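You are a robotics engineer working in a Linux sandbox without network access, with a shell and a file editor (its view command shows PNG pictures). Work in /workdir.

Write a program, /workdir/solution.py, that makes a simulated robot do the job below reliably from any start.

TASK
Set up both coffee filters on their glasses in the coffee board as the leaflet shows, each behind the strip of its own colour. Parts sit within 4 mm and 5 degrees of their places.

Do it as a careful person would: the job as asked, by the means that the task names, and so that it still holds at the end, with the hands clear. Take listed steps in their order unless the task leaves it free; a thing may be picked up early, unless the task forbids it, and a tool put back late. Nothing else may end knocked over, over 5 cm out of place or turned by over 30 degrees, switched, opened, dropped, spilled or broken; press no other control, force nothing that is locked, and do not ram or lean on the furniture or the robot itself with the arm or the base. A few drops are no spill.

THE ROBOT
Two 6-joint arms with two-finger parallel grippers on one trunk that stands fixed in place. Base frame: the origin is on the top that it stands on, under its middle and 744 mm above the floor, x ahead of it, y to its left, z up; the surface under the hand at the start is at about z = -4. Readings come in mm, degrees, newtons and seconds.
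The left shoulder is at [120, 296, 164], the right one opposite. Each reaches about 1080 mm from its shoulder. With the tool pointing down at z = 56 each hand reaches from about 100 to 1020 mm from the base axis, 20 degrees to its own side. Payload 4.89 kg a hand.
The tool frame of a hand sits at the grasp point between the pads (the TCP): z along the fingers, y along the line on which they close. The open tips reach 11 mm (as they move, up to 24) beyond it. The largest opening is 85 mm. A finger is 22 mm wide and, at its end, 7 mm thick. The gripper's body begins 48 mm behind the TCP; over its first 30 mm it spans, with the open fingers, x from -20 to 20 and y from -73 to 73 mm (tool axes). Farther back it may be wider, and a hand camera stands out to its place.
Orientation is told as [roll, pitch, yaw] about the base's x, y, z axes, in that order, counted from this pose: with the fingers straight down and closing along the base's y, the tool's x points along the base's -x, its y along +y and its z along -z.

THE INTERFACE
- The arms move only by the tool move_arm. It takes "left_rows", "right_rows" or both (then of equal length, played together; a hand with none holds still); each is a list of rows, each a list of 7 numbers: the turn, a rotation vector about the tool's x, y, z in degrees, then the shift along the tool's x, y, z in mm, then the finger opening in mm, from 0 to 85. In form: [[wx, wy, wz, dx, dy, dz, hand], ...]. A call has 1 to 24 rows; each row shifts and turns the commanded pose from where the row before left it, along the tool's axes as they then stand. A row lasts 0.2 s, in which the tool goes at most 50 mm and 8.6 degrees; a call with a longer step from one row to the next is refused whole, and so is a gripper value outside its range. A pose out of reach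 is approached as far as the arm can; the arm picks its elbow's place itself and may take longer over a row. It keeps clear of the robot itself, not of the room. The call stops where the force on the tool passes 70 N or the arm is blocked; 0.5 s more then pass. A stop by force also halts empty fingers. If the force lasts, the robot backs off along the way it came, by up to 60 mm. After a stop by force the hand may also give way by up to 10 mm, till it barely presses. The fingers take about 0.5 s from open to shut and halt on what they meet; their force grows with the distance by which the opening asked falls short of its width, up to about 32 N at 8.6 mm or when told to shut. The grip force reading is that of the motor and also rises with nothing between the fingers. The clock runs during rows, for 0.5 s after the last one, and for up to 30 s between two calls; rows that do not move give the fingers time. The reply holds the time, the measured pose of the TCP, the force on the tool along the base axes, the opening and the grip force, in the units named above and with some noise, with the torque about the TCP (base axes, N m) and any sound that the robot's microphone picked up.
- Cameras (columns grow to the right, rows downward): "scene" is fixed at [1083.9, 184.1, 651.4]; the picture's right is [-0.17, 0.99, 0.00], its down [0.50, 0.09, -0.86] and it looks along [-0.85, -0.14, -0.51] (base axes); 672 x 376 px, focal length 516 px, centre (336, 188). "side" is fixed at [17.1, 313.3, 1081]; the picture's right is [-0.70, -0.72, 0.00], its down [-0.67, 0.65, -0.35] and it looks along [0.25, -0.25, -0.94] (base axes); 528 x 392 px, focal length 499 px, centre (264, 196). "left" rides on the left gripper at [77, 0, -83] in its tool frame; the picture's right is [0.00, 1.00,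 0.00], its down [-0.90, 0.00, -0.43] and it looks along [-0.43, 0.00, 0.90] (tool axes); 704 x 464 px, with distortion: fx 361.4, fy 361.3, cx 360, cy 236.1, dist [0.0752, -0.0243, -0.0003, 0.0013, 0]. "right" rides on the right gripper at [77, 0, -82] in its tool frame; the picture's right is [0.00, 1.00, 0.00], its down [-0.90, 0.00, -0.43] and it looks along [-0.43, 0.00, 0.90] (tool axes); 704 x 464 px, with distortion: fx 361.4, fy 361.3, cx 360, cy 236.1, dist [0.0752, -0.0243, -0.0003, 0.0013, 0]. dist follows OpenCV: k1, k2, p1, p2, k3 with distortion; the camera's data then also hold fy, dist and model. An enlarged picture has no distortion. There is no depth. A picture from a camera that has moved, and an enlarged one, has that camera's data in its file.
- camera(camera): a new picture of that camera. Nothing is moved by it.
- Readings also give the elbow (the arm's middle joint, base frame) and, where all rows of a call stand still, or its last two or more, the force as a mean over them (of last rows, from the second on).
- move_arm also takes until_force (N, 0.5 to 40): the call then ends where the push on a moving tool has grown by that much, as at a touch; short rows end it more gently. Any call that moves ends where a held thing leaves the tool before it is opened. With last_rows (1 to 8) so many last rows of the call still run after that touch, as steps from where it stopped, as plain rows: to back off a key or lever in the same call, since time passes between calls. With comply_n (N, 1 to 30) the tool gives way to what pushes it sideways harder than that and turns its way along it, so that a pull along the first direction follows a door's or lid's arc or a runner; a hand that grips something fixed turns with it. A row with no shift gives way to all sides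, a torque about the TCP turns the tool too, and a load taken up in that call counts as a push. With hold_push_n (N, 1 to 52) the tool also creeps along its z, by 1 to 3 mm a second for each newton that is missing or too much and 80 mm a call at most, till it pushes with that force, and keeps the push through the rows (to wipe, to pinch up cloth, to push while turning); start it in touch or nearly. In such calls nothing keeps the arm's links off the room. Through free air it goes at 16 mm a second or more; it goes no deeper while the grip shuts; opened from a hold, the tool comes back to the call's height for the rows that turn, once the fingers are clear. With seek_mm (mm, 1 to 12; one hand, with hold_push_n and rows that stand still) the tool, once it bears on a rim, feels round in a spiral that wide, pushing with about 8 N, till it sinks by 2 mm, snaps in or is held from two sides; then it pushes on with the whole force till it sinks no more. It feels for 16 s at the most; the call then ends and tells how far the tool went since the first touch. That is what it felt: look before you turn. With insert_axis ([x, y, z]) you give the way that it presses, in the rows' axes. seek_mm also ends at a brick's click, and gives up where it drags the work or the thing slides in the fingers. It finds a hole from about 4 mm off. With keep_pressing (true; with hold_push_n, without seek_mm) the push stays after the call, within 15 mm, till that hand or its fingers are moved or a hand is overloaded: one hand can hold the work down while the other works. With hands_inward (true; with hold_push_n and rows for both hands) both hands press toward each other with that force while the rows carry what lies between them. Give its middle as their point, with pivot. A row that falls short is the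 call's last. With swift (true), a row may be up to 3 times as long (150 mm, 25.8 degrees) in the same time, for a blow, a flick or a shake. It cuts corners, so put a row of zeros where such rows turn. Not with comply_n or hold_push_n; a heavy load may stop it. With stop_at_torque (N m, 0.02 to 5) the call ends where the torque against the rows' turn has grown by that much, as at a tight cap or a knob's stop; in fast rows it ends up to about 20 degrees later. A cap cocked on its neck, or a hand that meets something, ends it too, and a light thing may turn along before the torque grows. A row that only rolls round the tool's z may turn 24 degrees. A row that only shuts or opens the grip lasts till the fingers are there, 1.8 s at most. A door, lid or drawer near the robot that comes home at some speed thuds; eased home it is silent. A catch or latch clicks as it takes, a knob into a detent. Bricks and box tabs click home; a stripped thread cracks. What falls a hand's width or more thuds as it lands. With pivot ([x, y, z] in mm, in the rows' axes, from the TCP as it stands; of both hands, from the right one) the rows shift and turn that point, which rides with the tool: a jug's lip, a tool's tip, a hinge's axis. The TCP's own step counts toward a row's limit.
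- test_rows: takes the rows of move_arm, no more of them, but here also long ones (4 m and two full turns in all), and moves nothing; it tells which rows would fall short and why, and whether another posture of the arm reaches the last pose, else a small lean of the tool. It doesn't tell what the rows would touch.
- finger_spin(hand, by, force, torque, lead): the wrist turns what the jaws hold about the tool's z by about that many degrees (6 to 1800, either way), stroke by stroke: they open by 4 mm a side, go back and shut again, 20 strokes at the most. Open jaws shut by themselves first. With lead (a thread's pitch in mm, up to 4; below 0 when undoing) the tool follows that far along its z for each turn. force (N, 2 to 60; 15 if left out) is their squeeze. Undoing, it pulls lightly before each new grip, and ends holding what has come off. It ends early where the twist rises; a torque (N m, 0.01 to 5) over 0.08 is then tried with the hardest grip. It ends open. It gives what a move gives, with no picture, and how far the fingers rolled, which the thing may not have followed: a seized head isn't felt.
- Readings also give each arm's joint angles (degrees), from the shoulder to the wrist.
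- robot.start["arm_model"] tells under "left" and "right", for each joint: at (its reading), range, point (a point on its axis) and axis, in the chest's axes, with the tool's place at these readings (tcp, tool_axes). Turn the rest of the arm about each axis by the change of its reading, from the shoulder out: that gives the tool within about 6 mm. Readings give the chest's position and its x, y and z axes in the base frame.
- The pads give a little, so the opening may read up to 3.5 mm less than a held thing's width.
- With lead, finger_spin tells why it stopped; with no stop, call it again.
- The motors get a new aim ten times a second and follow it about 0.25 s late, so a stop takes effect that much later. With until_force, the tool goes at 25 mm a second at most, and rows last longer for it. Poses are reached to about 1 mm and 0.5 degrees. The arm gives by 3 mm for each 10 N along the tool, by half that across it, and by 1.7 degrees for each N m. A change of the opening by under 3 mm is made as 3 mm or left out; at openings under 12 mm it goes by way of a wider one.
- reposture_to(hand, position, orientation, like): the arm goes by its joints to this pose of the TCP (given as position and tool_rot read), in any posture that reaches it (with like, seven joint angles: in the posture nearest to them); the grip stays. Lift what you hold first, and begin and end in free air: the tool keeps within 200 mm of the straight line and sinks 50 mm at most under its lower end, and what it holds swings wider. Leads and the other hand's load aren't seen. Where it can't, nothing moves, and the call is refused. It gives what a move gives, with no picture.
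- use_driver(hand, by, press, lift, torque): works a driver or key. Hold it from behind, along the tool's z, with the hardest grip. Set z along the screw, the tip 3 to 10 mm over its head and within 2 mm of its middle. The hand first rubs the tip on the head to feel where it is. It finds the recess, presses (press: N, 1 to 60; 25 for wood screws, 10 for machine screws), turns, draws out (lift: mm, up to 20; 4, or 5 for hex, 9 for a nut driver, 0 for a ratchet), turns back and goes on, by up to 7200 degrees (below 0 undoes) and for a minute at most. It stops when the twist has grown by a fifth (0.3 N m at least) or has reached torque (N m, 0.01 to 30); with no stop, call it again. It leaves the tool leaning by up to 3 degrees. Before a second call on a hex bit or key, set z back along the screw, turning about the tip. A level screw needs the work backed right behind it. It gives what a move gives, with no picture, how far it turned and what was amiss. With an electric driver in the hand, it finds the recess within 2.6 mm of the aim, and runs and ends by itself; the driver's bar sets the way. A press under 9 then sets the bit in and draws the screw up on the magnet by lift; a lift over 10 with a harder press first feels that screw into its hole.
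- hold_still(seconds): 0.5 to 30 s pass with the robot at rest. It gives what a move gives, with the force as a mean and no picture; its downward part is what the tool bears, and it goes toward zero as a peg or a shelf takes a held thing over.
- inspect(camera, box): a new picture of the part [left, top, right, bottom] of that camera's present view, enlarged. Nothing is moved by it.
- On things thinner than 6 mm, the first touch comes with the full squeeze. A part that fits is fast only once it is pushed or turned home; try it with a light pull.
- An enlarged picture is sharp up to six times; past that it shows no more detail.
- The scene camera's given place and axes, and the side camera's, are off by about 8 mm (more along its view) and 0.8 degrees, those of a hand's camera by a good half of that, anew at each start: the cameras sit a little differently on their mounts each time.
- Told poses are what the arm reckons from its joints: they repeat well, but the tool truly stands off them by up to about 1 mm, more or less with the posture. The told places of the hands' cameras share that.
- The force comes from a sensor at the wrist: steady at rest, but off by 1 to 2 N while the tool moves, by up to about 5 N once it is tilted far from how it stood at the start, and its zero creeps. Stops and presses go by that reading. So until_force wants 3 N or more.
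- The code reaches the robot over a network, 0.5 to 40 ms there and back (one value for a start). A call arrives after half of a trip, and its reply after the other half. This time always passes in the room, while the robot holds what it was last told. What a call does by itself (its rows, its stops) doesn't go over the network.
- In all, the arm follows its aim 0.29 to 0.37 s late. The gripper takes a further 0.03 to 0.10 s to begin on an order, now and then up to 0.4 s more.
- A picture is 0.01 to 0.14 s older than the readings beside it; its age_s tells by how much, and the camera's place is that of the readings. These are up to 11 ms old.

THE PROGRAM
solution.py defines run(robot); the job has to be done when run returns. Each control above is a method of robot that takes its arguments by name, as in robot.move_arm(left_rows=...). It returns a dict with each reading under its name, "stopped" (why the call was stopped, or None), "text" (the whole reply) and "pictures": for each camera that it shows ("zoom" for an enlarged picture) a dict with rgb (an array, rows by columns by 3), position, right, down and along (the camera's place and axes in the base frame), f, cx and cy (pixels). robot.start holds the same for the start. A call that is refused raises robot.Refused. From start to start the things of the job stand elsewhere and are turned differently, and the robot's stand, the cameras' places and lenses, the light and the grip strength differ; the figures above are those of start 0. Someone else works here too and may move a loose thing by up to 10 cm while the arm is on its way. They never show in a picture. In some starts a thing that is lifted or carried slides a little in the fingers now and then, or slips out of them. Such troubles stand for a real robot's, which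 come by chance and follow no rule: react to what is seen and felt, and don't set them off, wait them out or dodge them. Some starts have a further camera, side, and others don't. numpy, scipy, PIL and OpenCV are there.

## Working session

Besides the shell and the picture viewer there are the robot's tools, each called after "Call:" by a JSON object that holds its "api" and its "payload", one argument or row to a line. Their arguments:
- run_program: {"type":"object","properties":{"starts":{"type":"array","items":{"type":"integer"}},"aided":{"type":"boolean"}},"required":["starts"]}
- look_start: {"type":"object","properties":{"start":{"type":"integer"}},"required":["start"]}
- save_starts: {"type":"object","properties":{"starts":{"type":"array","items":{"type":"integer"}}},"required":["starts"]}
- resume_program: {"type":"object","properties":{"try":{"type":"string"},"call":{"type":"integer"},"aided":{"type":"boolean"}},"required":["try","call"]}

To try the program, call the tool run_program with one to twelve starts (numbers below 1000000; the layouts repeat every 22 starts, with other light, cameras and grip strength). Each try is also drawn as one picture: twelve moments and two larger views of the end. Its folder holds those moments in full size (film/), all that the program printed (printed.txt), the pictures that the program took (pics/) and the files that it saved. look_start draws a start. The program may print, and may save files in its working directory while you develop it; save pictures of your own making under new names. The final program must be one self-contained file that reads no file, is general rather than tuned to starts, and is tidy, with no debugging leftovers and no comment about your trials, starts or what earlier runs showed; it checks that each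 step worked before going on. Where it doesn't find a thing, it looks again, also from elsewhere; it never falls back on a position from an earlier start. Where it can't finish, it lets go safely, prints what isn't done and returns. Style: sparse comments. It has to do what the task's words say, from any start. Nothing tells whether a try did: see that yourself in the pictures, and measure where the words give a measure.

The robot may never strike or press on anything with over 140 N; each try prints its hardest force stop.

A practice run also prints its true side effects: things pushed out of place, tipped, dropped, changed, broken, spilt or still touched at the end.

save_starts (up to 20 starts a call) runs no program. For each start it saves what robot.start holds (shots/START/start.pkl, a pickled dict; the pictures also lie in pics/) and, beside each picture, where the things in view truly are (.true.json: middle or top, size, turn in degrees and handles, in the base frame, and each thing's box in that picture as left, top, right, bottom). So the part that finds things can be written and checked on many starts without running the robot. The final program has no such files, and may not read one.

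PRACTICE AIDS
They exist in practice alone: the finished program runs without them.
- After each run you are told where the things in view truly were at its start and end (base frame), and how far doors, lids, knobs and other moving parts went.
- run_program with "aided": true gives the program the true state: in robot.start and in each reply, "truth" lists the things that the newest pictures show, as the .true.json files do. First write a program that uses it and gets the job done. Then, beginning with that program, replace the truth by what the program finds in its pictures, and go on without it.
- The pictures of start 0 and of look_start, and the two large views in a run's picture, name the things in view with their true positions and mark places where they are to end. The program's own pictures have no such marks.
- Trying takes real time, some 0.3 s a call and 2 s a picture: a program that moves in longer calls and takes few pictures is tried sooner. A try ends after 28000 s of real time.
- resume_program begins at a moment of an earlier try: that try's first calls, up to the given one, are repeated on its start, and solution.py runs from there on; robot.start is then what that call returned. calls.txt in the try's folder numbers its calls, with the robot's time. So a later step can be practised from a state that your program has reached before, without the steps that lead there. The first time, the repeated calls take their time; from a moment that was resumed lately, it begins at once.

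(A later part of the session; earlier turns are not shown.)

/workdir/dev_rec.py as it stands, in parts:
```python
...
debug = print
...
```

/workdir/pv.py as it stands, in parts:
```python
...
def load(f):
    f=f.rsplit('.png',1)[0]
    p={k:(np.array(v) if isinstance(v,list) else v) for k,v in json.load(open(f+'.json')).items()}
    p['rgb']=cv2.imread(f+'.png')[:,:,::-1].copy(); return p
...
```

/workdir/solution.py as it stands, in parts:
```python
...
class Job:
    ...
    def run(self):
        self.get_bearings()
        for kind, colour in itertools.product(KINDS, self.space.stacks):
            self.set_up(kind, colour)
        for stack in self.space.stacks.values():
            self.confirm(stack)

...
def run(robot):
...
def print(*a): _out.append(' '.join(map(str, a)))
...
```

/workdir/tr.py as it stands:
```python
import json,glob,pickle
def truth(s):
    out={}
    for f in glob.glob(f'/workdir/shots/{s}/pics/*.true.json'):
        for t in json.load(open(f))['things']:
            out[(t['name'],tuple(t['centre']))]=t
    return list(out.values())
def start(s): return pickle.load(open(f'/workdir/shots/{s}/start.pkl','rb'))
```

```bash
cd /workdir && cat src/70_arms.py src/75_grasp.py src/78_pilot.py dev_rec.py dev_drop.py dev_dropx.py ds.py f1.py ed.py
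```

```text
# ---------------------------------------------------------------- moving

class Arms:
    """The robot's controls, in terms of poses."""

    def __init__(self, robot):
        self.robot, self.reading = robot, robot.start
        self.orders = {hand: min(85.0, self.gap(hand)) for hand in SIDES}

    def gap(self, hand):
        return float(self.reading[f"{hand}_finger_gap"])

    def frame(self, hand):
        turn = Rotation.from_euler("xyz", self.reading[f"{hand}_tool_rot"], degrees=True)
        return np.array(self.reading[f"{hand}_position"], float), turn.as_matrix() * [-1, 1, -1]

    def pose(self, hand):
        _, tilt, yaw = self.reading[f"{hand}_tool_rot"]
        return unwound(hand, np.r_[self.reading[f"{hand}_position"], yaw, tilt])

    def rows(self, hand, poses):
        place, axes = self.frame(hand)
        rows = []
        for pose in poses:
            turn = Rotation.from_matrix(axes.T @ tool_axes(pose)).as_rotvec(degrees=True)
            rows.append(np.r_[turn, (pose[:3] - place) @ axes, self.orders[hand]].tolist())
            place, axes = pose[:3], tool_axes(pose)
        return rows

    def play(self, hand, rows, **options):
        """Runs rows and tells why they were stopped, if they were."""
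        self.reading = self.robot.move_arm(**{f"{hand}_rows": rows}, **options)
        if "left the tool" in (self.reading["stopped"] or ""):
            raise Trouble("it slipped out of the fingers")
        return self.reading["stopped"]

    def rest(self, hand, rows=3):
        """Holds a hand still; gives the force and the torque on it."""
        self.play(hand, [[0.0] * 6 + [self.orders[hand]]] * rows)
        return np.array([self.reading[f"{hand}_wrist_force"], self.reading[f"{hand}_ft_torque"]], float)

    def reaches(self, hand, path):
        """Asks the controller whether it can follow a path that begins at the present pose."""
        path = np.array(path)
        marks = np.linspace(0, len(path) - 1, 24 // (len(path) - 1) * (len(path) - 1) + 1)[1:]
        poses = np.stack([np.interp(marks, np.arange(len(path)), column) for column in path.T], -1)
        return "fall short" not in self.robot.test_rows(**{f"{hand}_rows": self.rows(hand, poses)})["text"]

    def follow(self, hand, path, step=40.0):
        """Moves along a path, easing in and out of each leg."""
        calls = [[]]
        for a, b in zip(path, path[1:]):
            steps = max(length(b[:3] - a[:3]) / step, length(b[3:] - a[3:]) / 7.2)
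            pieces = int(np.ceil(steps / 21))
            for piece in range(pieces):
                count = int(np.ceil(steps / pieces)) + (2 if steps > 0.4 else 0)
                speeds = np.minimum(1, np.minimum(np.arange(count), np.arange(count)[::-1]) / 2 + 0.25)
                leg = list(a + (b - a) * ((piece + np.cumsum(speeds) / speeds.sum()) / pieces)[:, None])
                if len(calls[-1]) + count > 24:
                    calls.append([])
                calls[-1] += leg
        for poses in filter(None, calls):
            if self.play(hand, self.rows(hand, poses)):
                raise Trouble(f"the {hand} arm was stopped: {self.reading['stopped']}")

    def settle(self, hand, pose):
        """Takes out what is left of the error after a move."""
        for _ in range(3):
            row = self.rows(hand, [pose])[0]
            if length(row[:3]) < 0.25 and length(row[3:6]) < 0.3:
                break
            self.follow(hand, [self.pose(hand), unwound(hand, pose)])

    def feel(self, hand, pose, force=4.0, step=4.0):
        """Moves slowly toward a pose; tells whether a touch ended the move."""
        while True:
            here = self.pose(hand)
            count = int(length(pose[:3] - here[:3]) / step) + 1
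            poses = np.linspace(here, unwound(hand, pose), count + 1)[1:25]
            if self.play(hand, self.rows(hand, poses), until_force=force):
                return True
            if count <= 24:
                return False

    def fingers(self, hand, gap):
        if gap != self.orders[hand]:
            self.orders[hand] = float(gap)
            self.rest(hand)
        return self.gap(hand)


# ---------------------------------------------------------------- choosing poses

def raised(poses, height):
    return poses + np.multiply.outer(height, [0, 0, 1, 0, 0])


def placing(in_tool, point, turns):
    """The poses, one for each (yaw, tilt), that bring a point of the tool's frame to a point of the room."""
    poses = np.zeros(np.shape(turns)[:-1] + (5,))
    poses[..., 3:] = turns
    poses[..., :3] = point - tool_axes(poses) @ in_tool
    return poses


def as_held(kind, tilt):
    """An upright part in the tool's frame, when it is gripped at this tilt."""
    axes = tool_axes(np.array([0, 0, 0, 0, tilt], float))
    lean = np.radians(abs(tilt))
    back = min(kind.height - kind.grip, 20.0) / 2
    pinch = max(kind.grip + back, 3 + back * np.cos(lean) + 11 * np.sin(lean) + (10 if kind is LID else 0))
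    return Part(kind, (tip_reach(kind.width) - back) * UP - pinch * UP @ axes, axis=UP @ axes)


def upright_tilt(load):
    """The tilt at which a hand holds its load upright."""
    return np.degrees(np.arctan2(load.axis[0], -load.axis[2]))


def hover_height(kind):
    """From the grip up to where the fingertips clear every loose part."""
    return GLASS.height + 25 - kind.grip


def pick_poses(part, load, turns):
    """(pose, stage) arrays from the hover down to the grip."""
    grips = placing(load.foot, part.foot, turns)
    return np.stack([raised(grips, share * hover_height(part.kind)) for share in (1, 0.7, 0.4, 0.2, 0)], -2)


def place_poses(seat, load, turns):
    """(pose, stage) arrays from the hover down to the seat."""
    homes = placing(load.foot, seat, turns)
    return np.stack([raised(homes, height) for height in (load.kind.entry + 30, load.kind.entry, 0)], -2)


def sight_poses(point, distance, turns, angle=12.0, aside=0.0):
    """Poses from which the hand's camera sees a point, so far toward the fingers and so far to the side."""
    ray = unit(np.tan(np.radians([-angle, aside, 45])))
    return placing(CAMERA_PLACE + distance * ray, point, turns)


def spread_poses(hand, reaches, heights, rolls, tilts=(0,)):
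    """Poses all round an arm's base."""
    out, swing, z, roll, tilt = grid(reaches, np.arange(-160, 161, 16), heights, rolls, tilts).T
    return unwound(hand, np.c_[(shoulder(hand) + out[:, None] * heading(swing))[:, :2], z, swing + roll, tilt])


def in_sight(poses, points):
    """(pose, point) array: which points the hand's camera would see well, from above."""
    axes = tool_axes(poses)
    rays = unit(points - (poses[:, :3] + axes @ CAMERA_PLACE)[:, None])
    x, y, z = np.moveaxis(rays @ axes, -1, 0)
    return (rays[..., 2] < -0.78) & (x < 0.02 * z) & (x > -0.52 * z) & (abs(y) < 0.72 * z)


class Pilot:
    """Takes a hand to a pose by a clear way, with the other arm out of it."""

    def __init__(self, arms, space):
        self.arms, self.space = arms, space

    def clearance(self, hand, poses, gap=None, load=None, skip=()):
        """The room at poses of any shape, the other arm left aside."""
        gap = self.arms.gap(hand) if gap is None else gap
        room = self.space.clearance(hand, poses.reshape(-1, 5), gap, load or self.space.loads.get(hand), skip=skip)
        return room.min(1).reshape(poses.shape[:-1])

    def route(self, hand, goal, idle):
        return self.space.route(hand, self.arms.pose(hand), goal, self.arms.gap(hand), self.space.loads.get(hand), idle)

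    def drive(self, hand, goal, then=()):
        path = self.route(hand, goal, self.arms.pose(other(hand)))
        if not self.arms.reaches(hand, path + [unwound(hand, pose) for pose in then[-1:]]):
            raise NoWay(f"the {hand} arm does not reach {goal[:3].round()}")
        self.arms.follow(hand, path, 30.0 if hand in self.space.loads else 42.0)

    def go(self, hand, goal, then=()):
        """then: poses that are to follow, for which room is made as well."""
        path = self.route(hand, goal, None)
        way = np.vstack([np.linspace(a, b, int(travel(a, b) / 70) + 2) for a, b in zip(path, path[1:])])
        self.make_way(hand, np.array([path[0], goal, *then]), way)
        self.drive(hand, goal, then)

    def go_to_first(self, hand, goals):
        for goal in goals[:4]:
            with suppress(NoWay):
                self.go(hand, goal)
                return goal
        raise NoWay(f"the {hand} arm gets to none of the poses that would do")

    def make_way(self, hand, stops, way):
        idle = other(hand)
        centres, radii, *_ = arm_spheres(hand, np.vstack([stops, way]), 85.0, self.space.loads.get(hand))
        centres, radii = centres[:, radii > 7], radii[radii > 7]

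        def merit(pose):
            room = (to_capsules(centres, arm_capsules(idle, pose)) - radii).min(1)
            return min(room[:len(stops)].min(), 70) + 0.3 * np.clip(room.min(), 0, 70)

        here = self.arms.pose(idle)
        present = merit(here)
        if present > 75:
            return
        poses = spread_poses(idle, (330, 430, 540, 680), (330, 470, 600), (20 * SIDES[idle],))
        poses = poses[self.clearance(idle, poses) > 8]
        aside = np.minimum(length(poses[:, :2] - way[len(way) // 2, :2]), 600)
        merits = np.array([merit(pose) for pose in poses])
        order = np.argsort(0.004 * travel(poses, here) - 0.02 * aside - merits)
        for k in order[merits[order] > present + 3][:4]:
            with suppress(NoWay):
                self.drive(idle, poses[k])
                return

    def best(self, hand, poses, extra=0.0, least=3.0):
        """The poses that are clear, the roomiest and nearest first."""
        poses = unwound(hand, poses)
        room = self.clearance(hand, poses)
        order = np.argsort(0.02 * travel(poses, self.arms.pose(hand)) - np.minimum(room, 20) + extra)
        return poses[order[room[order] > least]]


import pickle, time, traceback
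_out = []
def print(*a): _out.append(' '.join(map(str, a)))
debug = print
def light(o): return {k: (list(v) if k == 'pictures' else v) for k, v in o.items()}
class Rec:
    def __init__(s, robot):
        s.r = robot; s.start = robot.start; s.Refused = robot.Refused; s.log = []; s.last = robot.start; s.n = 0; s.replies = [('start', {}, light(robot.start))]
        s.truth = robot.start.get('truth'); s.tag = ''; s.keep('start', robot.start)
    def keep(s, name, o):
        for c, p in (o.get('pictures') or {}).items():
            s.log.append(dict(n=s.n, cam=c, tag=s.tag, where=[f.name for f in traceback.extract_stack()[-7:-2]], truth=o.get('truth'),
                              reading={k: v for k, v in s.last.items() if k.startswith(('left', 'right', 'time'))}))
    def __getattr__(s, name):
        def call(**kw):
            s.n += 1
            o = getattr(s.r, name)(**kw)
            s.replies.append((name, kw, light(o)))
            if 'left_position' in o and name != 'test_rows': s.last = o
            if o.get('pictures'): s.truth = o.get('truth'); s.keep(name, o)
            odd = [l for l in o['text'].split('\n') if not l.startswith(('left_', 'right_', 'time', 'chest', 'head')) and 'joints allow' not in l and 'mean force' not in l]
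            if name == 'move_arm' and odd and 'until_force' not in kw or name == 'test_rows' and 'short' in o['text']: print('  #', s.n, name, str(odd)[:300])
            return o
        return call
plain_run = run
def run(robot):
    r = Rec(robot); t = time.time(); c = time.process_time()
    old = Job.set_up
    def set_up(self, kind, colour):
        r.tag = f'{colour} {kind.name}'; print(r.tag, 'call', r.n, 't', r.last['time']); old(self, kind, colour)
    Job.set_up = set_up
    try: plain_run(r)
    except Exception: print(traceback.format_exc())
    finally:
        Job.set_up = old
        pickle.dump(r.replies, open('replies.pkl', 'wb')); pickle.dump(r.log, open('log.pkl', 'wb')); print('real', round(time.time() - t), 'cpu', round(time.process_time() - c))
        open('out.txt', 'w').write('\n'.join(_out) + '\n'); _out.clear()


DROP = dict(armed=False, rng=None)
_play = Arms.play
def play(self, hand, rows, **o):
    if DROP['armed'] and not o and length(np.array(rows)[:, 3:6]).sum() > 5:
        k = DROP['rows']; DROP['rows'] -= len(rows)
        if k < len(rows):
            DROP['armed'] = False
            rows = [list(r) for r in rows[:k + 2]]
            for r in rows[k:]: r[6] = min(85.0, self.gap(hand) + 8)
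            with suppress(Trouble): _play(self, hand, rows)
            debug('  DROP at', self.pose(hand).round())
            raise Trouble('it slipped out of the fingers')
    return _play(self, hand, rows, **o)
Arms.play = play


def job_run(self):
    self.get_bearings(); sp = self.space; rng = np.random.default_rng(int(abs(sp.board[0]) * 1000)); rb = self.arms.robot
    for kind, colour in list(itertools.product(KINDS[::-1], sp.stacks)) * 2:
        if not sp.loose(kind, colour): continue
        self.tried = []; rb.tag = f'{colour} {kind.name}'
        try:
            part = sp.loose(kind, colour)[0]; seat = np.r_[self.eyes.recess(colour), sp.level + kind.seat]
            hand = self.pick(part, self.grasps(part, seat))
            DROP.update(armed=True, rows=int(rng.integers(0, 8)))
            self.pilot.go_to_first(hand, self.pilot.best(hand, sight_poses(seat, 215, grid(YAWS, [upright_tilt(sp.loads[hand])]), 5)))
            DROP['armed'] = False; self.recover(False); continue
        except Trouble as t:
            self.recover(False)
            if 'slipped' not in str(t): print(t); continue
        here = self.arms.pose(hand)[:3]; T = {}
        for cam in ('scene', hand):
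            T.update({(t['name'], tuple(t['centre'])): t for t in rb.camera(camera=cam)['truth']})
        T = [t for t in T.values() if kind.name in t['name'] and (kind is GLASS or colour in t['name'])]
        if not T: print('RESULT', kind.name, 'unseen'); continue
        t = min(T, key=lambda t: length(t['centre'] - here))
        print('RESULT', kind.name, 'from', round(here[2]), 'moved', round(length((t['centre'] - here)[:2])), 'tilt', t['tilt'], 'z', round(t['foot_top_z'][0] - sp.level))
        rb.tag += ' fallen'
        for d, a in ((300, 12), (380, 25), (220, 25))[:3 if t['tilt'] else 1]:
            with suppress(NoWay):
                self.pilot.go_to_first(hand, self.pilot.best(hand, sight_poses(np.array(t['centre']), d, grid(YAWS, [0]), a), 30 * rng.random(36))); self.eyes.look(hand)
        self.last_seen, sp.unknown_height = None, 0.0
        if t['tilt'] or t['foot_top_z'][0] > sp.level + 5: sp.parts.append(Part(Kind('x', 42., t['foot_top_z'][1] - sp.level, 0, 0, 0, 0, 0, 0), np.r_[t['centre'][:2], sp.level], axis=unit(np.array([.2, 0, 1]))))
Job.run = job_run
from lib import *
import pickle,glob,json,time,sys
from pv import load
from mont import mont
KN={K.name:K for K in KINDS}
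class R:
    def __init__(s,reading): s.start=reading
def entries(run):
    mounts={c:np.zeros(7) for c in ('left','right','scene','side','zoom')}; out=[]
    files=iter(sorted(f for f in glob.glob(run+'/pics/*.png') if '/000_' not in f))
    for e in pickle.load(open(run+'/log.pkl','rb')):
        e['file']=f"{run}/pics/000_{e['cam']}.png" if e['n']==0 else next(files); assert e['cam'] in e['file']; e['mount']=mounts[e['cam']]; e['arms']=Arms(R(e['reading'])); out.append(e)
    return out,mounts
def view(e):
    a=e['arms']; return View(load(e['file']),e['mount'],robot_hulls({h:a.pose(h) for h in SIDES},{h:a.gap(h) for h in SIDES},e['cam']))
def things(e):
    for t in e['truth']:
        n=t['name'].split(); yield KN.get(n[-1],n[-1]),n[0],np.r_[t['centre'][:2],t['foot_top_z'][0]],t
def draw(im,v,outline,col=(0,0,255),z=1):
    P,_,sh=outline
    for p in v.project(P[0][sh[0]>0.3]): cv2.circle(im,tuple(((p+.5)*z*8-4).astype(int)),6,col,-1,cv2.LINE_AA,3)
RUNS=sorted(glob.glob('runs/01[12]_*'))
from ds import *
def cases():
    for run in sorted(glob.glob('runs/014*')):
        E,M=entries(run)
        for e in E:
            if e['cam'] in SIDES and 'fallen' in e['tag'] and 'look' in e['where']:
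                v=view(e); k=KN[e['tag'].split()[1]]
                for kk,c,f,t in things(e):
                    if kk is k and t['tilt'] and v.sees(np.array(t['centre']),40) and abs(v.project(t['centre'])[0]-360)<40: yield e,v,k,t
if __name__=='__main__':
    ims=[];lab=[]
    for e,v,k,t in cases():
        c=np.array(t['centre']); r=int(v.scale(c)*62); ims.append(cv2.getRectSubPix(v.rgb[:,:,::-1].copy(),(2*r,2*r),tuple(v.project(c)))); lab.append(f"{k.name} {t['tilt']}")
    o=np.argsort([l.split()[0] for l in lab],kind='stable'); cv2.imwrite('v/a.png',mont([ims[i] for i in o],12,160,160,[lab[i] for i in o]))
def edit(f,*pairs):
    f='/workdir/'+f; s=open(f).read()
    for a,b in pairs:
        if isinstance(a,tuple):
            i=s.index(a[0]); j=s.index(a[1],i) if a[1] else len(s); s=s[:i]+b+s[j:]
        else:
            assert a in s,(f,a); s=s.replace(a,b)
    open(f,'w').write(s)
```

```bash
cd /workdir && cat > build.sh <<'E'
#!/bin/sh
cd /workdir; cat src/[0-8]*.py > lib.py
if [ "$1" = clean ]; then grep -v '^ *debug(' lib.py > solution.py; elif [ -n "$1" ]; then cat lib.py "$@" > solution.py; fi
E
./build.sh dev_rec.py; python -c "import solution"; ls runs; du -sh runs; df -h . | tail -1
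```

```text
003_start12
003_start19
004_start19
006_start11
007_start0
008_start15
009_start1
010_start13
011_start0
012_start13
012_start47
012_start49
012_start50
012_start52
012_start53
012_start55
012_start56
012_start62
012_start64
013_start0
013_start47
013_start49
013_start53
013_start66
013_start67
014_start66
014_start68
014_start70
014_start73
014_start75
850M	runs
/dev/vda        252G  2.7G   79G   4% /
```

Call:
{"api": "run_program", "payload": {
  "starts": [88,90,92,94,95,96,98,99,100,101,102,103],
  "aided": true
}}

```text
start 88: the program ran to its end; ended at 181 s after 144 calls; force stops 0; side effects: none; picture: runs/015_start88/film.png
truly, at the start (base frame, mm): coffee glass middle [368.0, 145.0, 33.0], turned -76.0 degrees; silver filter plate middle [242.0, -385.0, 6.0], turned -151.0 degrees; silver filter chamber middle [356.0, 295.0, 23.0], turned 79.0 degrees; silver filter press middle [138.0, -85.0, 12.0], turned -169.0 degrees; silver filter lid middle [220.0, 442.0, 9.0], turned 133.0 degrees; coffee glass middle [383.0, -256.0, 33.0], turned -69.0 degrees; gold filter plate middle [211.0, 178.0, 6.0], turned -83.0 degrees; gold filter chamber middle [483.0, -300.0, 23.0], turned 77.0 degrees; gold filter press middle [102.0, 179.0, 12.0], turned 83.0 degrees; gold filter lid middle [224.0, -287.0, 9.0], turned 101.0 degrees; coffee filter leaflet middle [587.0, 64.0, 128.0], turned -98.0 degrees; coffee board middle [292.0, -54.0, 7.0], turned -84.0 degrees
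truly, at the end (base frame, mm): coffee glass middle [286.0, 10.0, 45.0], turned -66.0 degrees; silver filter plate middle [286.0, 10.0, 84.0], turned 99.0 degrees; silver filter chamber middle [356.0, 295.0, 23.0], turned 79.0 degrees; silver filter press middle [138.0, -85.0, 12.0], turned -169.0 degrees; silver filter lid middle [220.0, 442.0, 9.0], turned 133.0 degrees; coffee glass middle [299.0, -119.0, 45.0], turned -129.0 degrees; gold filter plate middle [211.0, 178.0, 6.0], turned -83.0 degrees; gold filter chamber middle [483.0, -300.0, 23.0], turned 77.0 degrees; gold filter press middle [102.0, 179.0, 12.0], turned 83.0 degrees; gold filter lid middle [224.0, -287.0, 9.0], turned 101.0 degrees; coffee board middle [292.0, -54.0, 7.0], turned -84.0 degrees; coffee filter leaflet middle [587.0, 64.0, 128.0], turned -98.0 degrees

start 90: the program ran to its end; ended at 422 s after 327 calls; force stops 0; side effects: none; picture: runs/015_start90/film.png
truly, at the start (base frame, mm): coffee glass middle [281.0, 137.0, 31.0], turned -57.0 degrees; silver filter plate middle [451.0, -212.0, 4.0], turned 68.0 degrees; silver filter chamber middle [377.0, 170.0, 21.0], turned -24.0 degrees; silver filter press middle [389.0, -453.0, 9.0], turned 38.0 degrees; silver filter lid middle [236.0, 422.0, 7.0], turned 80.0 degrees; coffee glass middle [276.0, -275.0, 31.0], turned 13.0 degrees; gold filter plate middle [148.0, 150.0, 4.0], turned -66.0 degrees; gold filter chamber middle [442.0, -89.0, 21.0], turned 40.0 degrees; gold filter press middle [274.0, 302.0, 9.0], turned 128.0 degrees; gold filter lid middle [371.0, -349.0, 7.0], turned 97.0 degrees; coffee filter leaflet middle [628.0, 18.0, 126.0], turned -85.0 degrees; coffee board middle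 [297.0, -56.0, 4.0], turned -81.0 degrees
truly, at the end (base frame, mm): coffee glass middle [288.0, 8.0, 43.0], turned 3.0 degrees; silver filter plate middle [288.0, 8.0, 82.0], turned 58.0 degrees; silver filter chamber middle [287.0, 8.0, 111.0], turned -34.0 degrees; silver filter press middle [287.0, 9.0, 117.0], turned -12.0 degrees; silver filter lid middle [287.0, 8.0, 146.0], turned 159.0 degrees; coffee glass middle [308.0, -120.0, 43.0], turned -47.0 degrees; gold filter plate middle [308.0, -120.0, 82.0], turned 54.0 degrees; gold filter chamber middle [308.0, -120.0, 111.0], turned 20.0 degrees; gold filter press middle [308.0, -121.0, 117.0], turned 168.0 degrees; gold filter lid middle [308.0, -120.0, 146.0], turned 47.0 degrees; coffee board middle [297.0, -56.0, 4.0], turned -81.0 degrees; coffee filter leaflet middle [628.0, 18.0, 126.0], turned -85.0 degrees

start 92: the program ran to its end; ended at 451 s after 355 calls; force stops 0; side effects: none; picture: runs/015_start92/film.png
truly, at the start (base frame, mm): coffee glass middle [364.0, 183.0, 37.0], turned -118.0 degrees; silver filter plate middle [187.0, -279.0, 10.0], turned 150.0 degrees; silver filter chamber middle [407.0, -50.0, 27.0], turned -172.0 degrees; silver filter press middle [97.0, -78.0, 15.0], turned -36.0 degrees; silver filter lid middle [222.0, 396.0, 13.0], turned 36.0 degrees; coffee glass middle [443.0, -162.0, 37.0], turned 99.0 degrees; gold filter plate middle [25.0, 240.0, 10.0], turned 16.0 degrees; gold filter chamber middle [421.0, -312.0, 27.0], turned -2.0 degrees; gold filter press middle [89.0, 145.0, 15.0], turned 4.0 degrees; gold filter lid middle [382.0, -428.0, 13.0], turned 32.0 degrees; coffee filter leaflet middle [573.0, 98.0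, 132.0], turned -85.0 degrees; coffee board middle [254.0, -3.0, 10.0], turned -84.0 degrees
truly, at the end (base frame, mm): coffee glass middle [246.0, 61.0, 49.0], turned -68.0 degrees; silver filter plate middle [246.0, 60.0, 88.0], turned 16.0 degrees; silver filter chamber middle [245.0, 59.0, 117.0], turned 97.0 degrees; silver filter press middle [245.0, 58.0, 123.0], turned -44.0 degrees; silver filter lid middle [245.0, 59.0, 152.0], turned 145.0 degrees; coffee glass middle [261.0, -68.0, 49.0], turned 109.0 degrees; gold filter plate middle [261.0, -68.0, 88.0], turned 6.0 degrees; gold filter chamber middle [261.0, -68.0, 117.0], turned -77.0 degrees; gold filter lid middle [260.0, -68.0, 152.0], turned -8.0 degrees; coffee board middle [254.0, -3.0, 10.0], turned -84.0 degrees; coffee filter leaflet middle [573.0, 98.0, 132.0], turned -85.0 degrees

start 94: the program ran to its end; ended at 595 s after 419 calls; force stops 0; side effects: none; picture: runs/015_start94/film.png
truly, at the start (base frame, mm): coffee glass middle [338.0, 118.0, 32.0], turned 32.0 degrees; silver filter plate middle [165.0, -520.0, 5.0], turned 31.0 degrees; silver filter chamber middle [466.0, 145.0, 22.0], turned 174.0 degrees; silver filter press middle [170.0, -338.0, 10.0], turned -176.0 degrees; silver filter lid middle [273.0, 287.0, 8.0], turned -156.0 degrees; coffee glass middle [286.0, -319.0, 32.0], turned 119.0 degrees; gold filter plate middle [149.0, 120.0, 5.0], turned 10.0 degrees; gold filter chamber middle [418.0, -328.0, 22.0], turned -115.0 degrees; gold filter press middle [453.0, 300.0, 10.0], turned -83.0 degrees; gold filter lid middle [294.0, -501.0, 8.0], turned -144.0 degrees; coffee filter leaflet middle [595.0, -176.0, 127.0],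 turned -92.0 degrees; coffee board middle [270.0, -109.0, 5.0], turned -91.0 degrees
truly, at the end (base frame, mm): coffee glass middle [271.0, -44.0, 44.0], turned 52.0 degrees; silver filter plate middle [272.0, -43.0, 83.0], turned -30.0 degrees; silver filter chamber middle [273.0, -43.0, 112.0], turned -136.0 degrees; silver filter press middle [273.0, -43.0, 118.0], turned -177.0 degrees; silver filter lid middle [273.0, -44.0, 147.0], turned -137.0 degrees; coffee glass middle [269.0, -174.0, 44.0], turned 49.0 degrees; gold filter plate middle [269.0, -174.0, 83.0], turned -30.0 degrees; gold filter chamber middle [269.0, -173.0, 112.0], turned -165.0 degrees; gold filter press middle [269.0, -173.0, 118.0], turned -73.0 degrees; gold filter lid middle [268.0, -173.0, 147.0], turned 155.0 degrees; coffee board middle [270.0, -109.0, 5.0], turned -91.0 degrees; coffee filter leaflet middle [595.0, -176.0, 127.0], turned -92.0 degrees

start 95: the program ran to its end; ended at 443 s after 338 calls; force stops 0; side effects: none; picture: runs/015_start95/film.png
truly, at the start (base frame, mm): coffee glass middle [294.0, 152.0, 29.0], turned -115.0 degrees; silver filter plate middle [186.0, -297.0, 2.0], turned -11.0 degrees; silver filter chamber middle [457.0, 238.0, 19.0], turned 126.0 degrees; silver filter press middle [129.0, -81.0, 7.0], turned -13.0 degrees; silver filter lid middle [99.0, 26.0, 5.0], turned 161.0 degrees; coffee glass middle [317.0, -235.0, 29.0], turned -105.0 degrees; gold filter plate middle [298.0, 308.0, 2.0], turned 155.0 degrees; gold filter chamber middle [318.0, -500.0, 19.0], turned -94.0 degrees; gold filter press middle [174.0, 213.0, 7.0], turned 26.0 degrees; gold filter lid middle [158.0, -203.0, 5.0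], turned -90.0 degrees; coffee filter leaflet middle [531.0, -79.0, 124.0], turned -79.0 degrees; coffee board middle [277.0, -41.0, 2.0], turned -93.0 degrees
truly, at the end (base frame, mm): coffee glass middle [281.0, 24.0, 41.0], turned -125.0 degrees; silver filter plate middle [282.0, 23.0, 80.0], turned -11.0 degrees; silver filter chamber middle [283.0, 24.0, 109.0], turned 157.0 degrees; silver filter press middle [283.0, 24.0, 115.0], turned -73.0 degrees; silver filter lid middle [283.0, 23.0, 144.0], turned -98.0 degrees; coffee glass middle [274.0, -106.0, 41.0], turned -145.0 degrees; gold filter plate middle [274.0, -106.0, 80.0], turned 155.0 degrees; gold filter chamber middle [274.0, -106.0, 109.0], turned 147.0 degrees; gold filter press middle [274.0, -106.0, 115.0], turned 116.0 degrees; gold filter lid middle [274.0, -106.0, 144.0], turned -130.0 degrees; coffee board middle [277.0, -41.0, 2.0], turned -93.0 degrees; coffee filter leaflet middle [531.0, -79.0, 124.0], turned -79.0 degrees

start 96: the program did not end by itself; ended at 54 s after 33 calls; force stops 0; side effects: none; picture: runs/015_start96/film.png
truly, at the start (base frame, mm): coffee glass middle [363.0, 110.0, 37.0], turned -91.0 degrees; silver filter plate middle [333.0, -403.0, 10.0], turned -19.0 degrees; silver filter chamber middle [192.0, 414.0, 27.0], turned 38.0 degrees; silver filter press middle [156.0, -140.0, 15.0], turned 17.0 degrees; silver filter lid middle [420.0, 272.0, 13.0], turned 39.0 degrees; coffee glass middle [366.0, -278.0, 37.0], turned -94.0 degrees; gold filter plate middle [231.0, 134.0, 10.0], turned -117.0 degrees; gold filter chamber middle [424.0, -97.0, 27.0], turned -179.0 degrees; gold filter press middle [462.0,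 -3.0, 15.0], turned 111.0 degrees; gold filter lid middle [189.0, -290.0, 13.0], turned 61.0 degrees; coffee filter leaflet middle [634.0, 49.0, 132.0], turned -89.0 degrees
truly, at the end (base frame, mm): coffee glass middle [363.0, 110.0, 37.0], turned -91.0 degrees; silver filter plate middle [333.0, -403.0, 10.0], turned -19.0 degrees; silver filter chamber middle [192.0, 414.0, 27.0], turned 38.0 degrees; silver filter press middle [156.0, -140.0, 15.0], turned 17.0 degrees; silver filter lid middle [420.0, 272.0, 13.0], turned 39.0 degrees; coffee glass middle [366.0, -278.0, 37.0], turned -94.0 degrees; gold filter plate middle [231.0, 134.0, 10.0], turned -117.0 degrees; gold filter chamber middle [424.0, -97.0, 27.0], turned -179.0 degrees; gold filter press middle [462.0, -3.0, 15.0], turned 111.0 degrees; gold filter lid middle [189.0, -290.0, 13.0], turned 61.0 degrees; coffee board middle [295.0, -83.0, 10.0], turned -89.0 degrees; coffee filter leaflet middle [634.0, 49.0, 132.0], turned -89.0 degrees

start 98: the program ran to its end; ended at 489 s after 357 calls; force stops 0; side effects: none; picture: runs/015_start98/film.png
truly, at the start (base frame, mm): coffee glass middle [308.0, 6.0, 29.0], turned -106.0 degrees; silver filter plate middle [251.0, -385.0, 2.0], turned 10.0 degrees; silver filter chamber middle [418.0, 178.0, 19.0], turned -86.0 degrees; silver filter press middle [-52.0, -275.0, 7.0], turned 6.0 degrees; silver filter lid middle [246.0, 333.0, 5.0], turned -31.0 degrees; coffee glass middle [279.0, -249.0, 29.0], turned -87.0 degrees; gold filter plate middle [236.0, 227.0, 2.0], turned 165.0 degrees; gold filter chamber middle [263.0, -142.0, 19.0], turned 72.0 degrees; gold filter press middle [309.0, 108.0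, 7.0], turned -3.0 degrees; gold filter lid middle [127.0, -232.0, 5.0], turned 123.0 degrees; coffee filter leaflet middle [520.0, -83.0, 124.0], turned -103.0 degrees; coffee board middle [168.0, -42.0, 2.0], turned -102.0 degrees
truly, at the end (base frame, mm): coffee glass middle [182.0, 20.0, 41.0], turned -55.0 degrees; silver filter plate middle [182.0, 22.0, 80.0], turned -39.0 degrees; silver filter chamber middle [182.0, 22.0, 109.0], turned -56.0 degrees; silver filter press middle [182.0, 23.0, 115.0], turned -23.0 degrees; silver filter lid middle [182.0, 21.0, 144.0], turned -40.0 degrees; coffee glass middle [155.0, -107.0, 41.0], turned -97.0 degrees; gold filter plate middle [156.0, -107.0, 80.0], turned 135.0 degrees; gold filter chamber middle [157.0, -108.0, 109.0], turned 21.0 degrees; gold filter press middle [156.0, -108.0, 115.0], turned 47.0 degrees; gold filter lid middle [156.0, -108.0, 144.0], turned 83.0 degrees; coffee board middle [168.0, -42.0, 2.0], turned -102.0 degrees; coffee filter leaflet middle [520.0, -83.0, 124.0], turned -103.0 degrees

start 99: the program ran to its end; ended at 177 s after 127 calls; force stops 0; side effects: none; picture: runs/015_start99/film.png
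truly, at the start (base frame, mm): coffee glass middle [171.0, -257.0, 29.0], turned 15.0 degrees; silver filter plate middle [323.0, 258.0, 2.0], turned -147.0 degrees; silver filter chamber middle [405.0, -206.0, 19.0], turned 96.0 degrees; silver filter press middle [194.0, 383.0, 7.0], turned -103.0 degrees; silver filter lid middle [413.0, -398.0, 5.0], turned -77.0 degrees; coffee glass middle [2.0, 105.0, 29.0], turned 76.0 degrees; gold filter plate middle [27.0, -103.0, 2.0], turned 85.0 degrees; gold filter chamber middle [166.0, 169.0, 19.0], turned 153.0 degrees; gold filter press middle [200.0, -345.0, 7.0], turned -143.0 degrees; gold filter lid middle [356.0, 61.0, 5.0], turned 120.0 degrees; coffee board middle [176.0, -66.0, 2.0], turned 95.0 degrees
truly, at the end (base frame, mm): coffee glass middle [181.0, -132.0, 41.0], turned 14.0 degrees; silver filter plate middle [181.0, -131.0, 80.0], turned 113.0 degrees; silver filter chamber middle [405.0, -206.0, 19.0], turned 96.0 degrees; silver filter press middle [194.0, 383.0, 7.0], turned -103.0 degrees; silver filter lid middle [413.0, -398.0, 5.0], turned -77.0 degrees; coffee glass middle [170.0, -1.0, 41.0], turned 26.0 degrees; gold filter plate middle [27.0, -103.0, 2.0], turned 85.0 degrees; gold filter chamber middle [166.0, 169.0, 19.0], turned 153.0 degrees; gold filter press middle [200.0, -345.0, 7.0], turned -143.0 degrees; gold filter lid middle [356.0, 61.0, 5.0], turned 120.0 degrees; coffee board middle [176.0, -66.0, 2.0], turned 95.0 degrees; coffee filter leaflet middle [-169.0, -94.0, 124.0], turned 95.0 degrees

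start 100: the program ran to its end; ended at 439 s after 339 calls; force stops 0; side effects: none; picture: runs/015_start100/film.png
truly, at the start (base frame, mm): coffee glass middle [230.0, 358.0, 32.0], turned -97.0 degrees; silver filter plate middle [264.0, -199.0, 5.0], turned 40.0 degrees; silver filter chamber middle [324.0, 337.0, 22.0], turned -91.0 degrees; silver filter press middle [88.0, -22.0, 10.0], turned -74.0 degrees; silver filter lid middle [390.0, 242.0, 8.0], turned 117.0 degrees; coffee glass middle [459.0, -32.0, 32.0], turned -111.0 degrees; gold filter plate middle [34.0, 218.0, 5.0], turned -115.0 degrees; gold filter chamber middle [479.0, -164.0, 22.0], turned 63.0 degrees; gold filter press middle [256.0, 511.0, 10.0], turned -67.0 degrees; gold filter lid middle [354.0, -314.0, 8.0], turned -155.0 degrees; coffee filter leaflet middle [582.0, 222.0, 127.0], turned -78.0 degrees; coffee board middle [255.0, 111.0, 5.0], turned -80.0 degrees
truly, at the end (base frame, mm): coffee glass middle [244.0, 175.0, 44.0], turned -57.0 degrees; silver filter plate middle [244.0, 174.0, 83.0], turned -27.0 degrees; silver filter chamber middle [243.0, 174.0, 112.0], turned -10.0 degrees; silver filter press middle [244.0, 174.0, 118.0], turned -73.0 degrees; silver filter lid middle [243.0, 174.0, 147.0], turned 145.0 degrees; coffee glass middle [265.0, 46.0, 44.0], turned -171.0 degrees; gold filter plate middle [266.0, 47.0, 83.0], turned -165.0 degrees; gold filter chamber middle [265.0, 48.0, 112.0], turned 43.0 degrees; gold filter press middle [265.0, 48.0, 118.0], turned -28.0 degrees; gold filter lid middle [265.0, 48.0, 147.0], turned 125.0 degrees; coffee board middle [255.0, 111.0, 5.0], turned -80.0 degrees; coffee filter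 leaflet middle [582.0, 222.0, 127.0], turned -78.0 degrees

start 101: the program ran to its end; ended at 413 s after 320 calls; force stops 0; side effects: none; picture: runs/015_start101/film.png
truly, at the start (base frame, mm): coffee glass middle [369.0, 350.0, 30.0], turned -89.0 degrees; silver filter plate middle [417.0, 61.0, 3.0], turned -64.0 degrees; silver filter chamber middle [227.0, 328.0, 20.0], turned 116.0 degrees; silver filter press middle [389.0, 191.0, 8.0], turned 72.0 degrees; silver filter lid middle [462.0, 297.0, 6.0], turned -78.0 degrees; coffee glass middle [286.0, -85.0, 30.0], turned -72.0 degrees; gold filter plate middle [258.0, 456.0, 3.0], turned 59.0 degrees; gold filter chamber middle [405.0, -165.0, 20.0], turned -101.0 degrees; gold filter press middle [181.0, 623.0, 8.0], turned 28.0 degrees; gold filter lid middle [314.0, -240.0, 6.0], turned -100.0 degrees; coffee board middle [271.0, 134.0, 3.0], turned -89.0 degrees; coffee filter leaflet middle [618.0, 243.0, 125.0], turned -90.0 degrees
truly, at the end (base frame, mm): coffee glass middle [270.0, 199.0, 42.0], turned -79.0 degrees; silver filter plate middle [269.0, 198.0, 81.0], turned -64.0 degrees; silver filter chamber middle [268.0, 198.0, 110.0], turned 136.0 degrees; silver filter press middle [269.0, 199.0, 116.0], turned 73.0 degrees; silver filter lid middle [268.0, 199.0, 145.0], turned -59.0 degrees; coffee glass middle [273.0, 68.0, 42.0], turned -120.0 degrees; gold filter plate middle [274.0, 68.0, 81.0], turned 168.0 degrees; gold filter chamber middle [274.0, 69.0, 110.0], turned 168.0 degrees; gold filter press middle [274.0, 68.0, 116.0], turned 65.0 degrees; gold filter lid middle [274.0, 68.0, 145.0], turned -110.0 degrees; coffee board middle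 [271.0, 134.0, 3.0], turned -89.0 degrees; coffee filter leaflet middle [618.0, 243.0, 125.0], turned -90.0 degrees

start 102: the program ran to its end; ended at 465 s after 357 calls; force stops 0; side effects: none; picture: runs/015_start102/film.png
truly, at the start (base frame, mm): coffee glass middle [239.0, 195.0, 34.0], turned -64.0 degrees; silver filter plate middle [446.0, -208.0, 7.0], turned 115.0 degrees; silver filter chamber middle [331.0, 232.0, 24.0], turned 137.0 degrees; silver filter press middle [400.0, 58.0, 13.0], turned 134.0 degrees; silver filter lid middle [234.0, 400.0, 10.0], turned 54.0 degrees; coffee glass middle [311.0, -166.0, 34.0], turned -92.0 degrees; gold filter plate middle [11.0, 161.0, 7.0], turned 93.0 degrees; gold filter chamber middle [215.0, -222.0, 24.0], turned -162.0 degrees; gold filter press middle [352.0, 141.0, 13.0], turned 74.0 degrees; gold filter lid middle [328.0, -426.0, 10.0], turned -112.0 degrees; coffee filter leaflet middle [576.0, 59.0, 129.0], turned -81.0 degrees; coffee board middle [236.0, 10.0, 8.0], turned -78.0 degrees
truly, at the end (base frame, mm): coffee glass middle [249.0, -53.0, 46.0], turned -14.0 degrees; silver filter plate middle [221.0, 74.0, 85.0], turned 65.0 degrees; silver filter chamber middle [221.0, 74.0, 114.0], turned 106.0 degrees; silver filter press middle [221.0, 73.0, 121.0], turned 104.0 degrees; silver filter lid middle [221.0, 74.0, 149.0], turned 124.0 degrees; coffee glass middle [222.0, 74.0, 46.0], turned -93.0 degrees; gold filter plate middle [249.0, -54.0, 85.0], turned -167.0 degrees; gold filter chamber middle [249.0, -54.0, 114.0], turned 138.0 degrees; gold filter press middle [248.0, -54.0, 121.0], turned 74.0 degrees; gold filter lid middle [248.0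, -53.0, 149.0], turned -153.0 degrees; coffee board middle [236.0, 10.0, 8.0], turned -78.0 degrees; coffee filter leaflet middle [576.0, 59.0, 129.0], turned -81.0 degrees

start 103: the program ran to its end; ended at 417 s after 330 calls; force stops 0; side effects: none; picture: runs/015_start103/film.png
truly, at the start (base frame, mm): coffee glass middle [253.0, 118.0, 35.0], turned -72.0 degrees; silver filter plate middle [313.0, -371.0, 8.0], turned 8.0 degrees; silver filter chamber middle [137.0, 12.0, 25.0], turned -170.0 degrees; silver filter press middle [410.0, 100.0, 13.0], turned -99.0 degrees; silver filter lid middle [424.0, 276.0, 11.0], turned -83.0 degrees; coffee glass middle [399.0, -252.0, 35.0], turned -67.0 degrees; gold filter plate middle [266.0, 219.0, 8.0], turned 89.0 degrees; gold filter chamber middle [218.0, -249.0, 25.0], turned -17.0 degrees; gold filter press middle [424.0, -147.0, 13.0], turned -64.0 degrees; gold filter lid middle [509.0, -391.0, 11.0], turned 20.0 degrees; coffee filter leaflet middle [600.0, -41.0, 130.0], turned -86.0 degrees; coffee board middle [299.0, -54.0, 8.0], turned -84.0 degrees
truly, at the end (base frame, mm): coffee glass middle [291.0, 10.0, 47.0], turned -22.0 degrees; silver filter plate middle [291.0, 10.0, 86.0], turned -51.0 degrees; silver filter chamber middle [291.0, 10.0, 115.0], turned -90.0 degrees; silver filter press middle [291.0, 10.0, 121.0], turned -99.0 degrees; silver filter lid middle [291.0, 9.0, 150.0], turned -23.0 degrees; coffee glass middle [305.0, -118.0, 47.0], turned -107.0 degrees; gold filter plate middle [305.0, -119.0, 86.0], turned 99.0 degrees; gold filter chamber middle [305.0, -119.0, 115.0], turned -87.0 degrees; gold filter press middle [305.0, -119.0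, 121.0], turned -74.0 degrees; gold filter lid middle [305.0, -118.0, 150.0], turned 40.0 degrees; coffee board middle [299.0, -54.0, 8.0], turned -84.0 degrees; coffee filter leaflet middle [600.0, -41.0, 130.0], turned -86.0 degrees
```

```bash
cd /workdir && for r in runs/015*; do echo "== $r"; grep -v '^  insert\| call [0-9]* t ' $r/out.txt | cut -c1-260 | uniq -c; done; cat runs/015_start96/printed.txt | tail; tail -3 runs/015_start96/calls.txt | cut -c1-300; ls runs/015_start96
```

```text
== runs/015_start100
      1 real 428 cpu 47
== runs/015_start101
      1 real 403 cpu 37
== runs/015_start102
      1 The plate of the silver filter: the fingers did not close on it.
      1 The plate of the silver filter: it is not where it was.
      1 real 440 cpu 40
== runs/015_start103
      1 real 413 cpu 38
== runs/015_start88
      1   # 122 move_arm ['the left forearm leant on something, up to 52 N', 'stops so far: 1', 'stopped in row 7 (left hand): the arm was blocked; the commanded pose is now the measured one']
      1 The plate of the gold filter: the left arm was stopped: stopped in row 7 (left hand): the arm was blocked; the commanded pose is now the measured one.
      1   # 124 move_arm ['the left forearm leant on something, up to 32 N', 'stops so far: 2', 'stopped in row 4 (left hand): the arm was blocked (forearm on something outside); the commanded pose is now the measured one']
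      1 The plate of the gold filter: the left arm was stopped: stopped in row 4 (left hand): the arm was blocked (forearm on something outside); the commanded pose is now the measured one.
      1   # 126 move_arm ['the left forearm leant on something, up to 32 N', 'hardest press of base, trunk or arm so far: 32 N', 'stops so far: 3', 'stopped in row 4 (left hand): the arm was blocked; the commanded pose is now the measured one']
      1 The plate of the gold filter: the left arm was stopped: stopped in row 4 (left hand): the arm was blocked; the commanded pose is now the measured one.
      1   # 128 move_arm ['the left forearm leant on something, up to 35 N', 'hardest press of base, trunk or arm so far: 32 N', 'stops so far: 4', 'stopped in row 4 (left hand): the arm was blocked (forearm on something outside); the commanded pose is now the measure
      1 The plate of the gold filter: the left arm was stopped: stopped in row 4 (left hand): the arm was blocked (forearm on something outside); the commanded pose is now the measured one.
      1   # 130 move_arm ['the left forearm leant on something, up to 54 N', 'hardest press of base, trunk or arm so far: 52 N', 'stops so far: 5', 'stopped in row 3 (left hand): the arm was blocked (forearm on something outside); the commanded pose is now the measure
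      1 The plate of the gold filter: the left arm was stopped: stopped in row 3 (left hand): the arm was blocked (forearm on something outside); the commanded pose is now the measured one.
      1   # 132 move_arm ['the left forearm leant on something, up to 60 N', 'hardest press of base, trunk or arm so far: 54 N', 'stops so far: 6', 'stopped in row 3 (left hand): the arm was blocked (forearm on something outside); the commanded pose is now the measure
      1 The plate of the gold filter: the left arm was stopped: stopped in row 3 (left hand): the arm was blocked (forearm on something outside); the commanded pose is now the measured one.
      1   # 134 move_arm ['the left forearm leant on something, up to 65 N', 'hardest press of base, trunk or arm so far: 60 N', 'stops so far: 7', 'stopped in row 3 (left hand): the arm was blocked (forearm on something outside); the commanded pose is now the measure
      1 The plate of the gold filter: the left arm was stopped: stopped in row 3 (left hand): the arm was blocked (forearm on something outside); the commanded pose is now the measured one.
      1   # 136 move_arm ['the left forearm leant on something, up to 59 N', 'hardest press of base, trunk or arm so far: 60 N', 'stops so far: 8', 'stopped in row 3 (left hand): the arm was blocked (forearm on something outside); the commanded pose is now the measure
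      1 The plate of the gold filter: the left arm was stopped: stopped in row 3 (left hand): the arm was blocked (forearm on something outside); the commanded pose is now the measured one.
      1   # 138 move_arm ['the left forearm leant on something, up to 109 N', 'hardest press of base, trunk or arm so far: 99 N', 'stops so far: 9', 'stopped in row 3 (left hand): the arm was blocked; the commanded pose is now the measured one']
      1 The plate of the gold filter: the left arm was stopped: stopped in row 3 (left hand): the arm was blocked; the commanded pose is now the measured one.
      1   # 140 move_arm ['the left forearm leant on something, up to 30 N', 'hardest press of base, trunk or arm so far: 99 N', 'stops so far: 10', 'stopped in row 3 (left hand): the arm was blocked; the commanded pose is now the measured one']
      1 The plate of the gold filter: the left arm was stopped: stopped in row 3 (left hand): the arm was blocked; the commanded pose is now the measured one.
      1 Stopped: the plate of the gold filter would not go in. Not done: the chamber of the silver filter, the press of the silver filter, the lid of the silver filter, the plate of the gold filter, the chamber of the gold filter, the press of the gold filter, the lid
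      1   # 142 move_arm ['the left forearm leant on something, up to 67 N', 'hardest press of base, trunk or arm so far: 99 N', 'stops so far: 11', 'stopped in row 3 (left hand): the arm was blocked (forearm on something outside); the commanded pose is now the measur
      1   # 144 move_arm ['hardest press of base, trunk or arm so far: 99 N', 'stops so far: 11']
      1 real 178 cpu 19
== runs/015_start90
      1 real 411 cpu 38
== runs/015_start92
      1   # 191 move_arm ['stopped in row 9 (right hand): the held thing left the tool; the commanded pose is now the measured one']
      1 The chamber of the gold filter: it slipped out of the fingers.
      1 The press of the silver filter: it has turned in the fingers.
      1 real 441 cpu 40
== runs/015_start94
      1   # 211 test_rows ["left hand would fall short: row 24 (row 24: the arm would meet the robot's body; short by 15.0 mm and 0.0 degrees; no clear posture reaches the last pose from here; it does with the tool turned by [-15.0, 3.0, 0.0] degrees about the base ax
      1 The press of the gold filter: it is not where it was.
      1 real 543 cpu 58
== runs/015_start95
      1 real 429 cpu 40
== runs/015_start96
== runs/015_start98
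      1 The plate of the silver filter: the fingers did not close on it.
      1 The plate of the silver filter: it is not where it was.
      1 real 485 cpu 69
== runs/015_start99
     10 The plate of the gold filter: neither hand gets at it.
      1 Stopped: the plate of the gold filter would not go in. Not done: the chamber of the silver filter, the press of the silver filter, the lid of the silver filter, the plate of the gold filter, the chamber of the gold filter, the press of the gold filter, the lid
      1 real 180 cpu 24
31 50.0 s move_arm
32 54.1 s move_arm
33 54.1 s camera
calls.txt
film
film.png
pics
printed.txt
solution.pygrep: runs/015_start96/out.txt: No such file or directory
```

```bash
cd /workdir && cat pv.py mont.py; cat > rp.py <<'E'
"""offline replay: python rp.py RUN [lib]"""
import pickle,glob,sys,importlib.util,numpy as np
from pv import load
class End(BaseException): pass
class Replay:
    class Refused(Exception): pass
    def __init__(s,run,stop=None,strict=True):
        s.R=pickle.load(open(run+'/replies.pkl','rb')); s.n=0; s.stop=stop; s.strict=strict
        s.files=iter(sorted(f for f in glob.glob(run+'/pics/*.png') if '/000_' not in f))
        s.start=dict(s.R[0][2]); s.start['pictures']={c:load(f'{run}/pics/000_{c}.png') for c in s.start['pictures']}
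    def __getattr__(s,name):
        def call(**kw):
            s.n+=1
            if s.n>=len(s.R) or s.n==s.stop: raise End('stop')
            nm,k,o=s.R[s.n]
            if nm!=name: raise End(f'diverged at {s.n}: {name} for {nm}')
            for key in kw:
                if key.endswith('rows') and s.strict and (key not in k or np.shape(k[key])!=np.shape(kw[key]) or abs(np.array(k[key])-kw[key]).max()>1): raise End(f'diverged at {s.n}')
            o=dict(o)
            if o.get('pictures'): o['pictures']={c:load(next(s.files)) for c in o['pictures']}
            return o
        return call
def module(run):
    spec=importlib.util.spec_from_file_location('old',run+'/solution.py'); m=importlib.util.module_from_spec(spec); sys.modules['old']=m; spec.loader.exec_module(m); return m
def replay(run,stop=None,m=None,strict=True):
    m=m or module(run); m.debug=lambda *a:None; r=Replay(run,stop,strict); job=m.Job(r)
    try: job.run()
    except End as e: print(e)
    except (m.Trouble,m.Impasse) as e: print('ended',e)
    return m,job,r
E
python - <<'E'
import pickle
R=pickle.load(open('runs/015_start88/replies.pkl','rb'))
for n in range(116,125):
    nm,k,o=R[n]; print(n,nm,{a:len(b) for a,b in k.items() if a.endswith('rows')},*( [o[x] for x in ('left_position','left_tool_rot','left_elbow','right_position')] if 'left_elbow' in o else []))
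E
```

```text
from xlib import *
import json
def load(f):
    f=f.rsplit('.png',1)[0]
    p={k:(np.array(v) if isinstance(v,list) else v) for k,v in json.load(open(f+'.json')).items()}
    p['rgb']=cv2.imread(f+'.png')[:,:,::-1].copy(); return p
def plane(p,o,a,b,ra,rb,s,grid=10):
    A,B=np.meshgrid(np.arange(ra[0],ra[1],1/s),np.arange(rb[1],rb[0],-1/s))
    uv=proj(p,np.array(o)+A[...,None]*np.array(a)+B[...,None]*np.array(b)).astype(np.float32)-0.5
    im=cv2.remap(p['rgb'][:,:,::-1].copy(),uv[...,0],uv[...,1],cv2.INTER_CUBIC)
    if grid:
        ov=im.copy()
        for x in range(int(np.ceil(ra[0]/grid))*grid,ra[1],grid):
            u=int(round((x-ra[0])*s)); cv2.line(ov,(u,0),(u,9999),(255,255,0) if x else (0,0,255)); 
        for y in range(int(np.ceil(rb[0]/grid))*grid,rb[1],grid):
            v=int(round((rb[1]-y)*s)); cv2.line(ov,(0,v),(9999,v),(255,255,0) if y else (0,0,255))
        im=cv2.addWeighted(im,.65,ov,.35,0)
        for x in range(int(np.ceil(ra[0]/grid))*grid,ra[1],grid): cv2.putText(im,str(x),(int((x-ra[0])*s)+1,10),0,.35,(0,255,255))
        for y in range(int(np.ceil(rb[0]/grid))*grid,rb[1],grid): cv2.putText(im,str(y),(0,int((rb[1]-y)*s)-1),0,.35,(0,255,255))
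    return im
import cv2,numpy as np
from tr import *
def mont(ims,cols,w,h,labels=None):
    rows=(len(ims)+cols-1)//cols
    M=np.zeros((rows*h,cols*w,3),np.uint8)
    for i,im in enumerate(ims):
        s=min(w/im.shape[1],h/im.shape[0])
        r=cv2.resize(im,None,fx=s,fy=s,interpolation=cv2.INTER_AREA if s<1 else cv2.INTER_CUBIC)[:h,:w]
        y,x=i//cols*h,i%cols*w
        M[y:y+r.shape[0],x:x+r.shape[1]]=r
        if labels: cv2.putText(M,str(labels[i]),(x+3,y+18),0,0.6,(0,255,255),2)
    return M
if __name__=='__main__':
  for cam in ['scene','side']:
    for k in range(2):
        ss=list(range(k*12,k*12+12))
        ims=[start(s)['pictures'][cam]['rgb'][:,:,::-1] for s in ss]
        cv2.imwrite(f'v/{cam}{k}.png',mont(ims,3,ims[0].shape[1],ims[0].shape[0],ss))
116 move_arm {'left_rows': 3} [285.3, 11.2, 107.1] [-0.1, 0.4, -60.3] [82.0, 389.1, 587.1] [-63.1, -114.0, 470.5]
117 move_arm {'left_rows': 9} [285.8, 9.9, 91.5] [0.1, 0.0, -60.2] [90.0, 381.0, 585.8] [-63.1, -114.0, 470.5]
118 move_arm {'left_rows': 3} [285.8, 9.9, 91.5] [0.1, 0.0, -60.2] [90.0, 381.0, 585.8] [-63.1, -114.0, 470.5]
119 move_arm {'left_rows': 9} [285.4, 10.3, 187.3] [0.1, 0.0, -60.2] [48.0, 422.0, 589.0] [-63.1, -114.0, 470.5]
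120 camera {}
121 test_rows {'left_rows': 24}
122 move_arm {'left_rows': 7} [228.6, 127.0, 125.6] [-0.3, 0.1, -59.8] [-45.2, 488.9, 570.1] [-63.1, -114.0, 470.5]
123 test_rows {'left_rows': 24}
124 move_arm {'left_rows': 4} [225.6, 127.4, 120.9] [-0.3, 0.0, -59.7] [-44.0, 489.0, 570.0] [-63.1, -114.0, 470.5]
```

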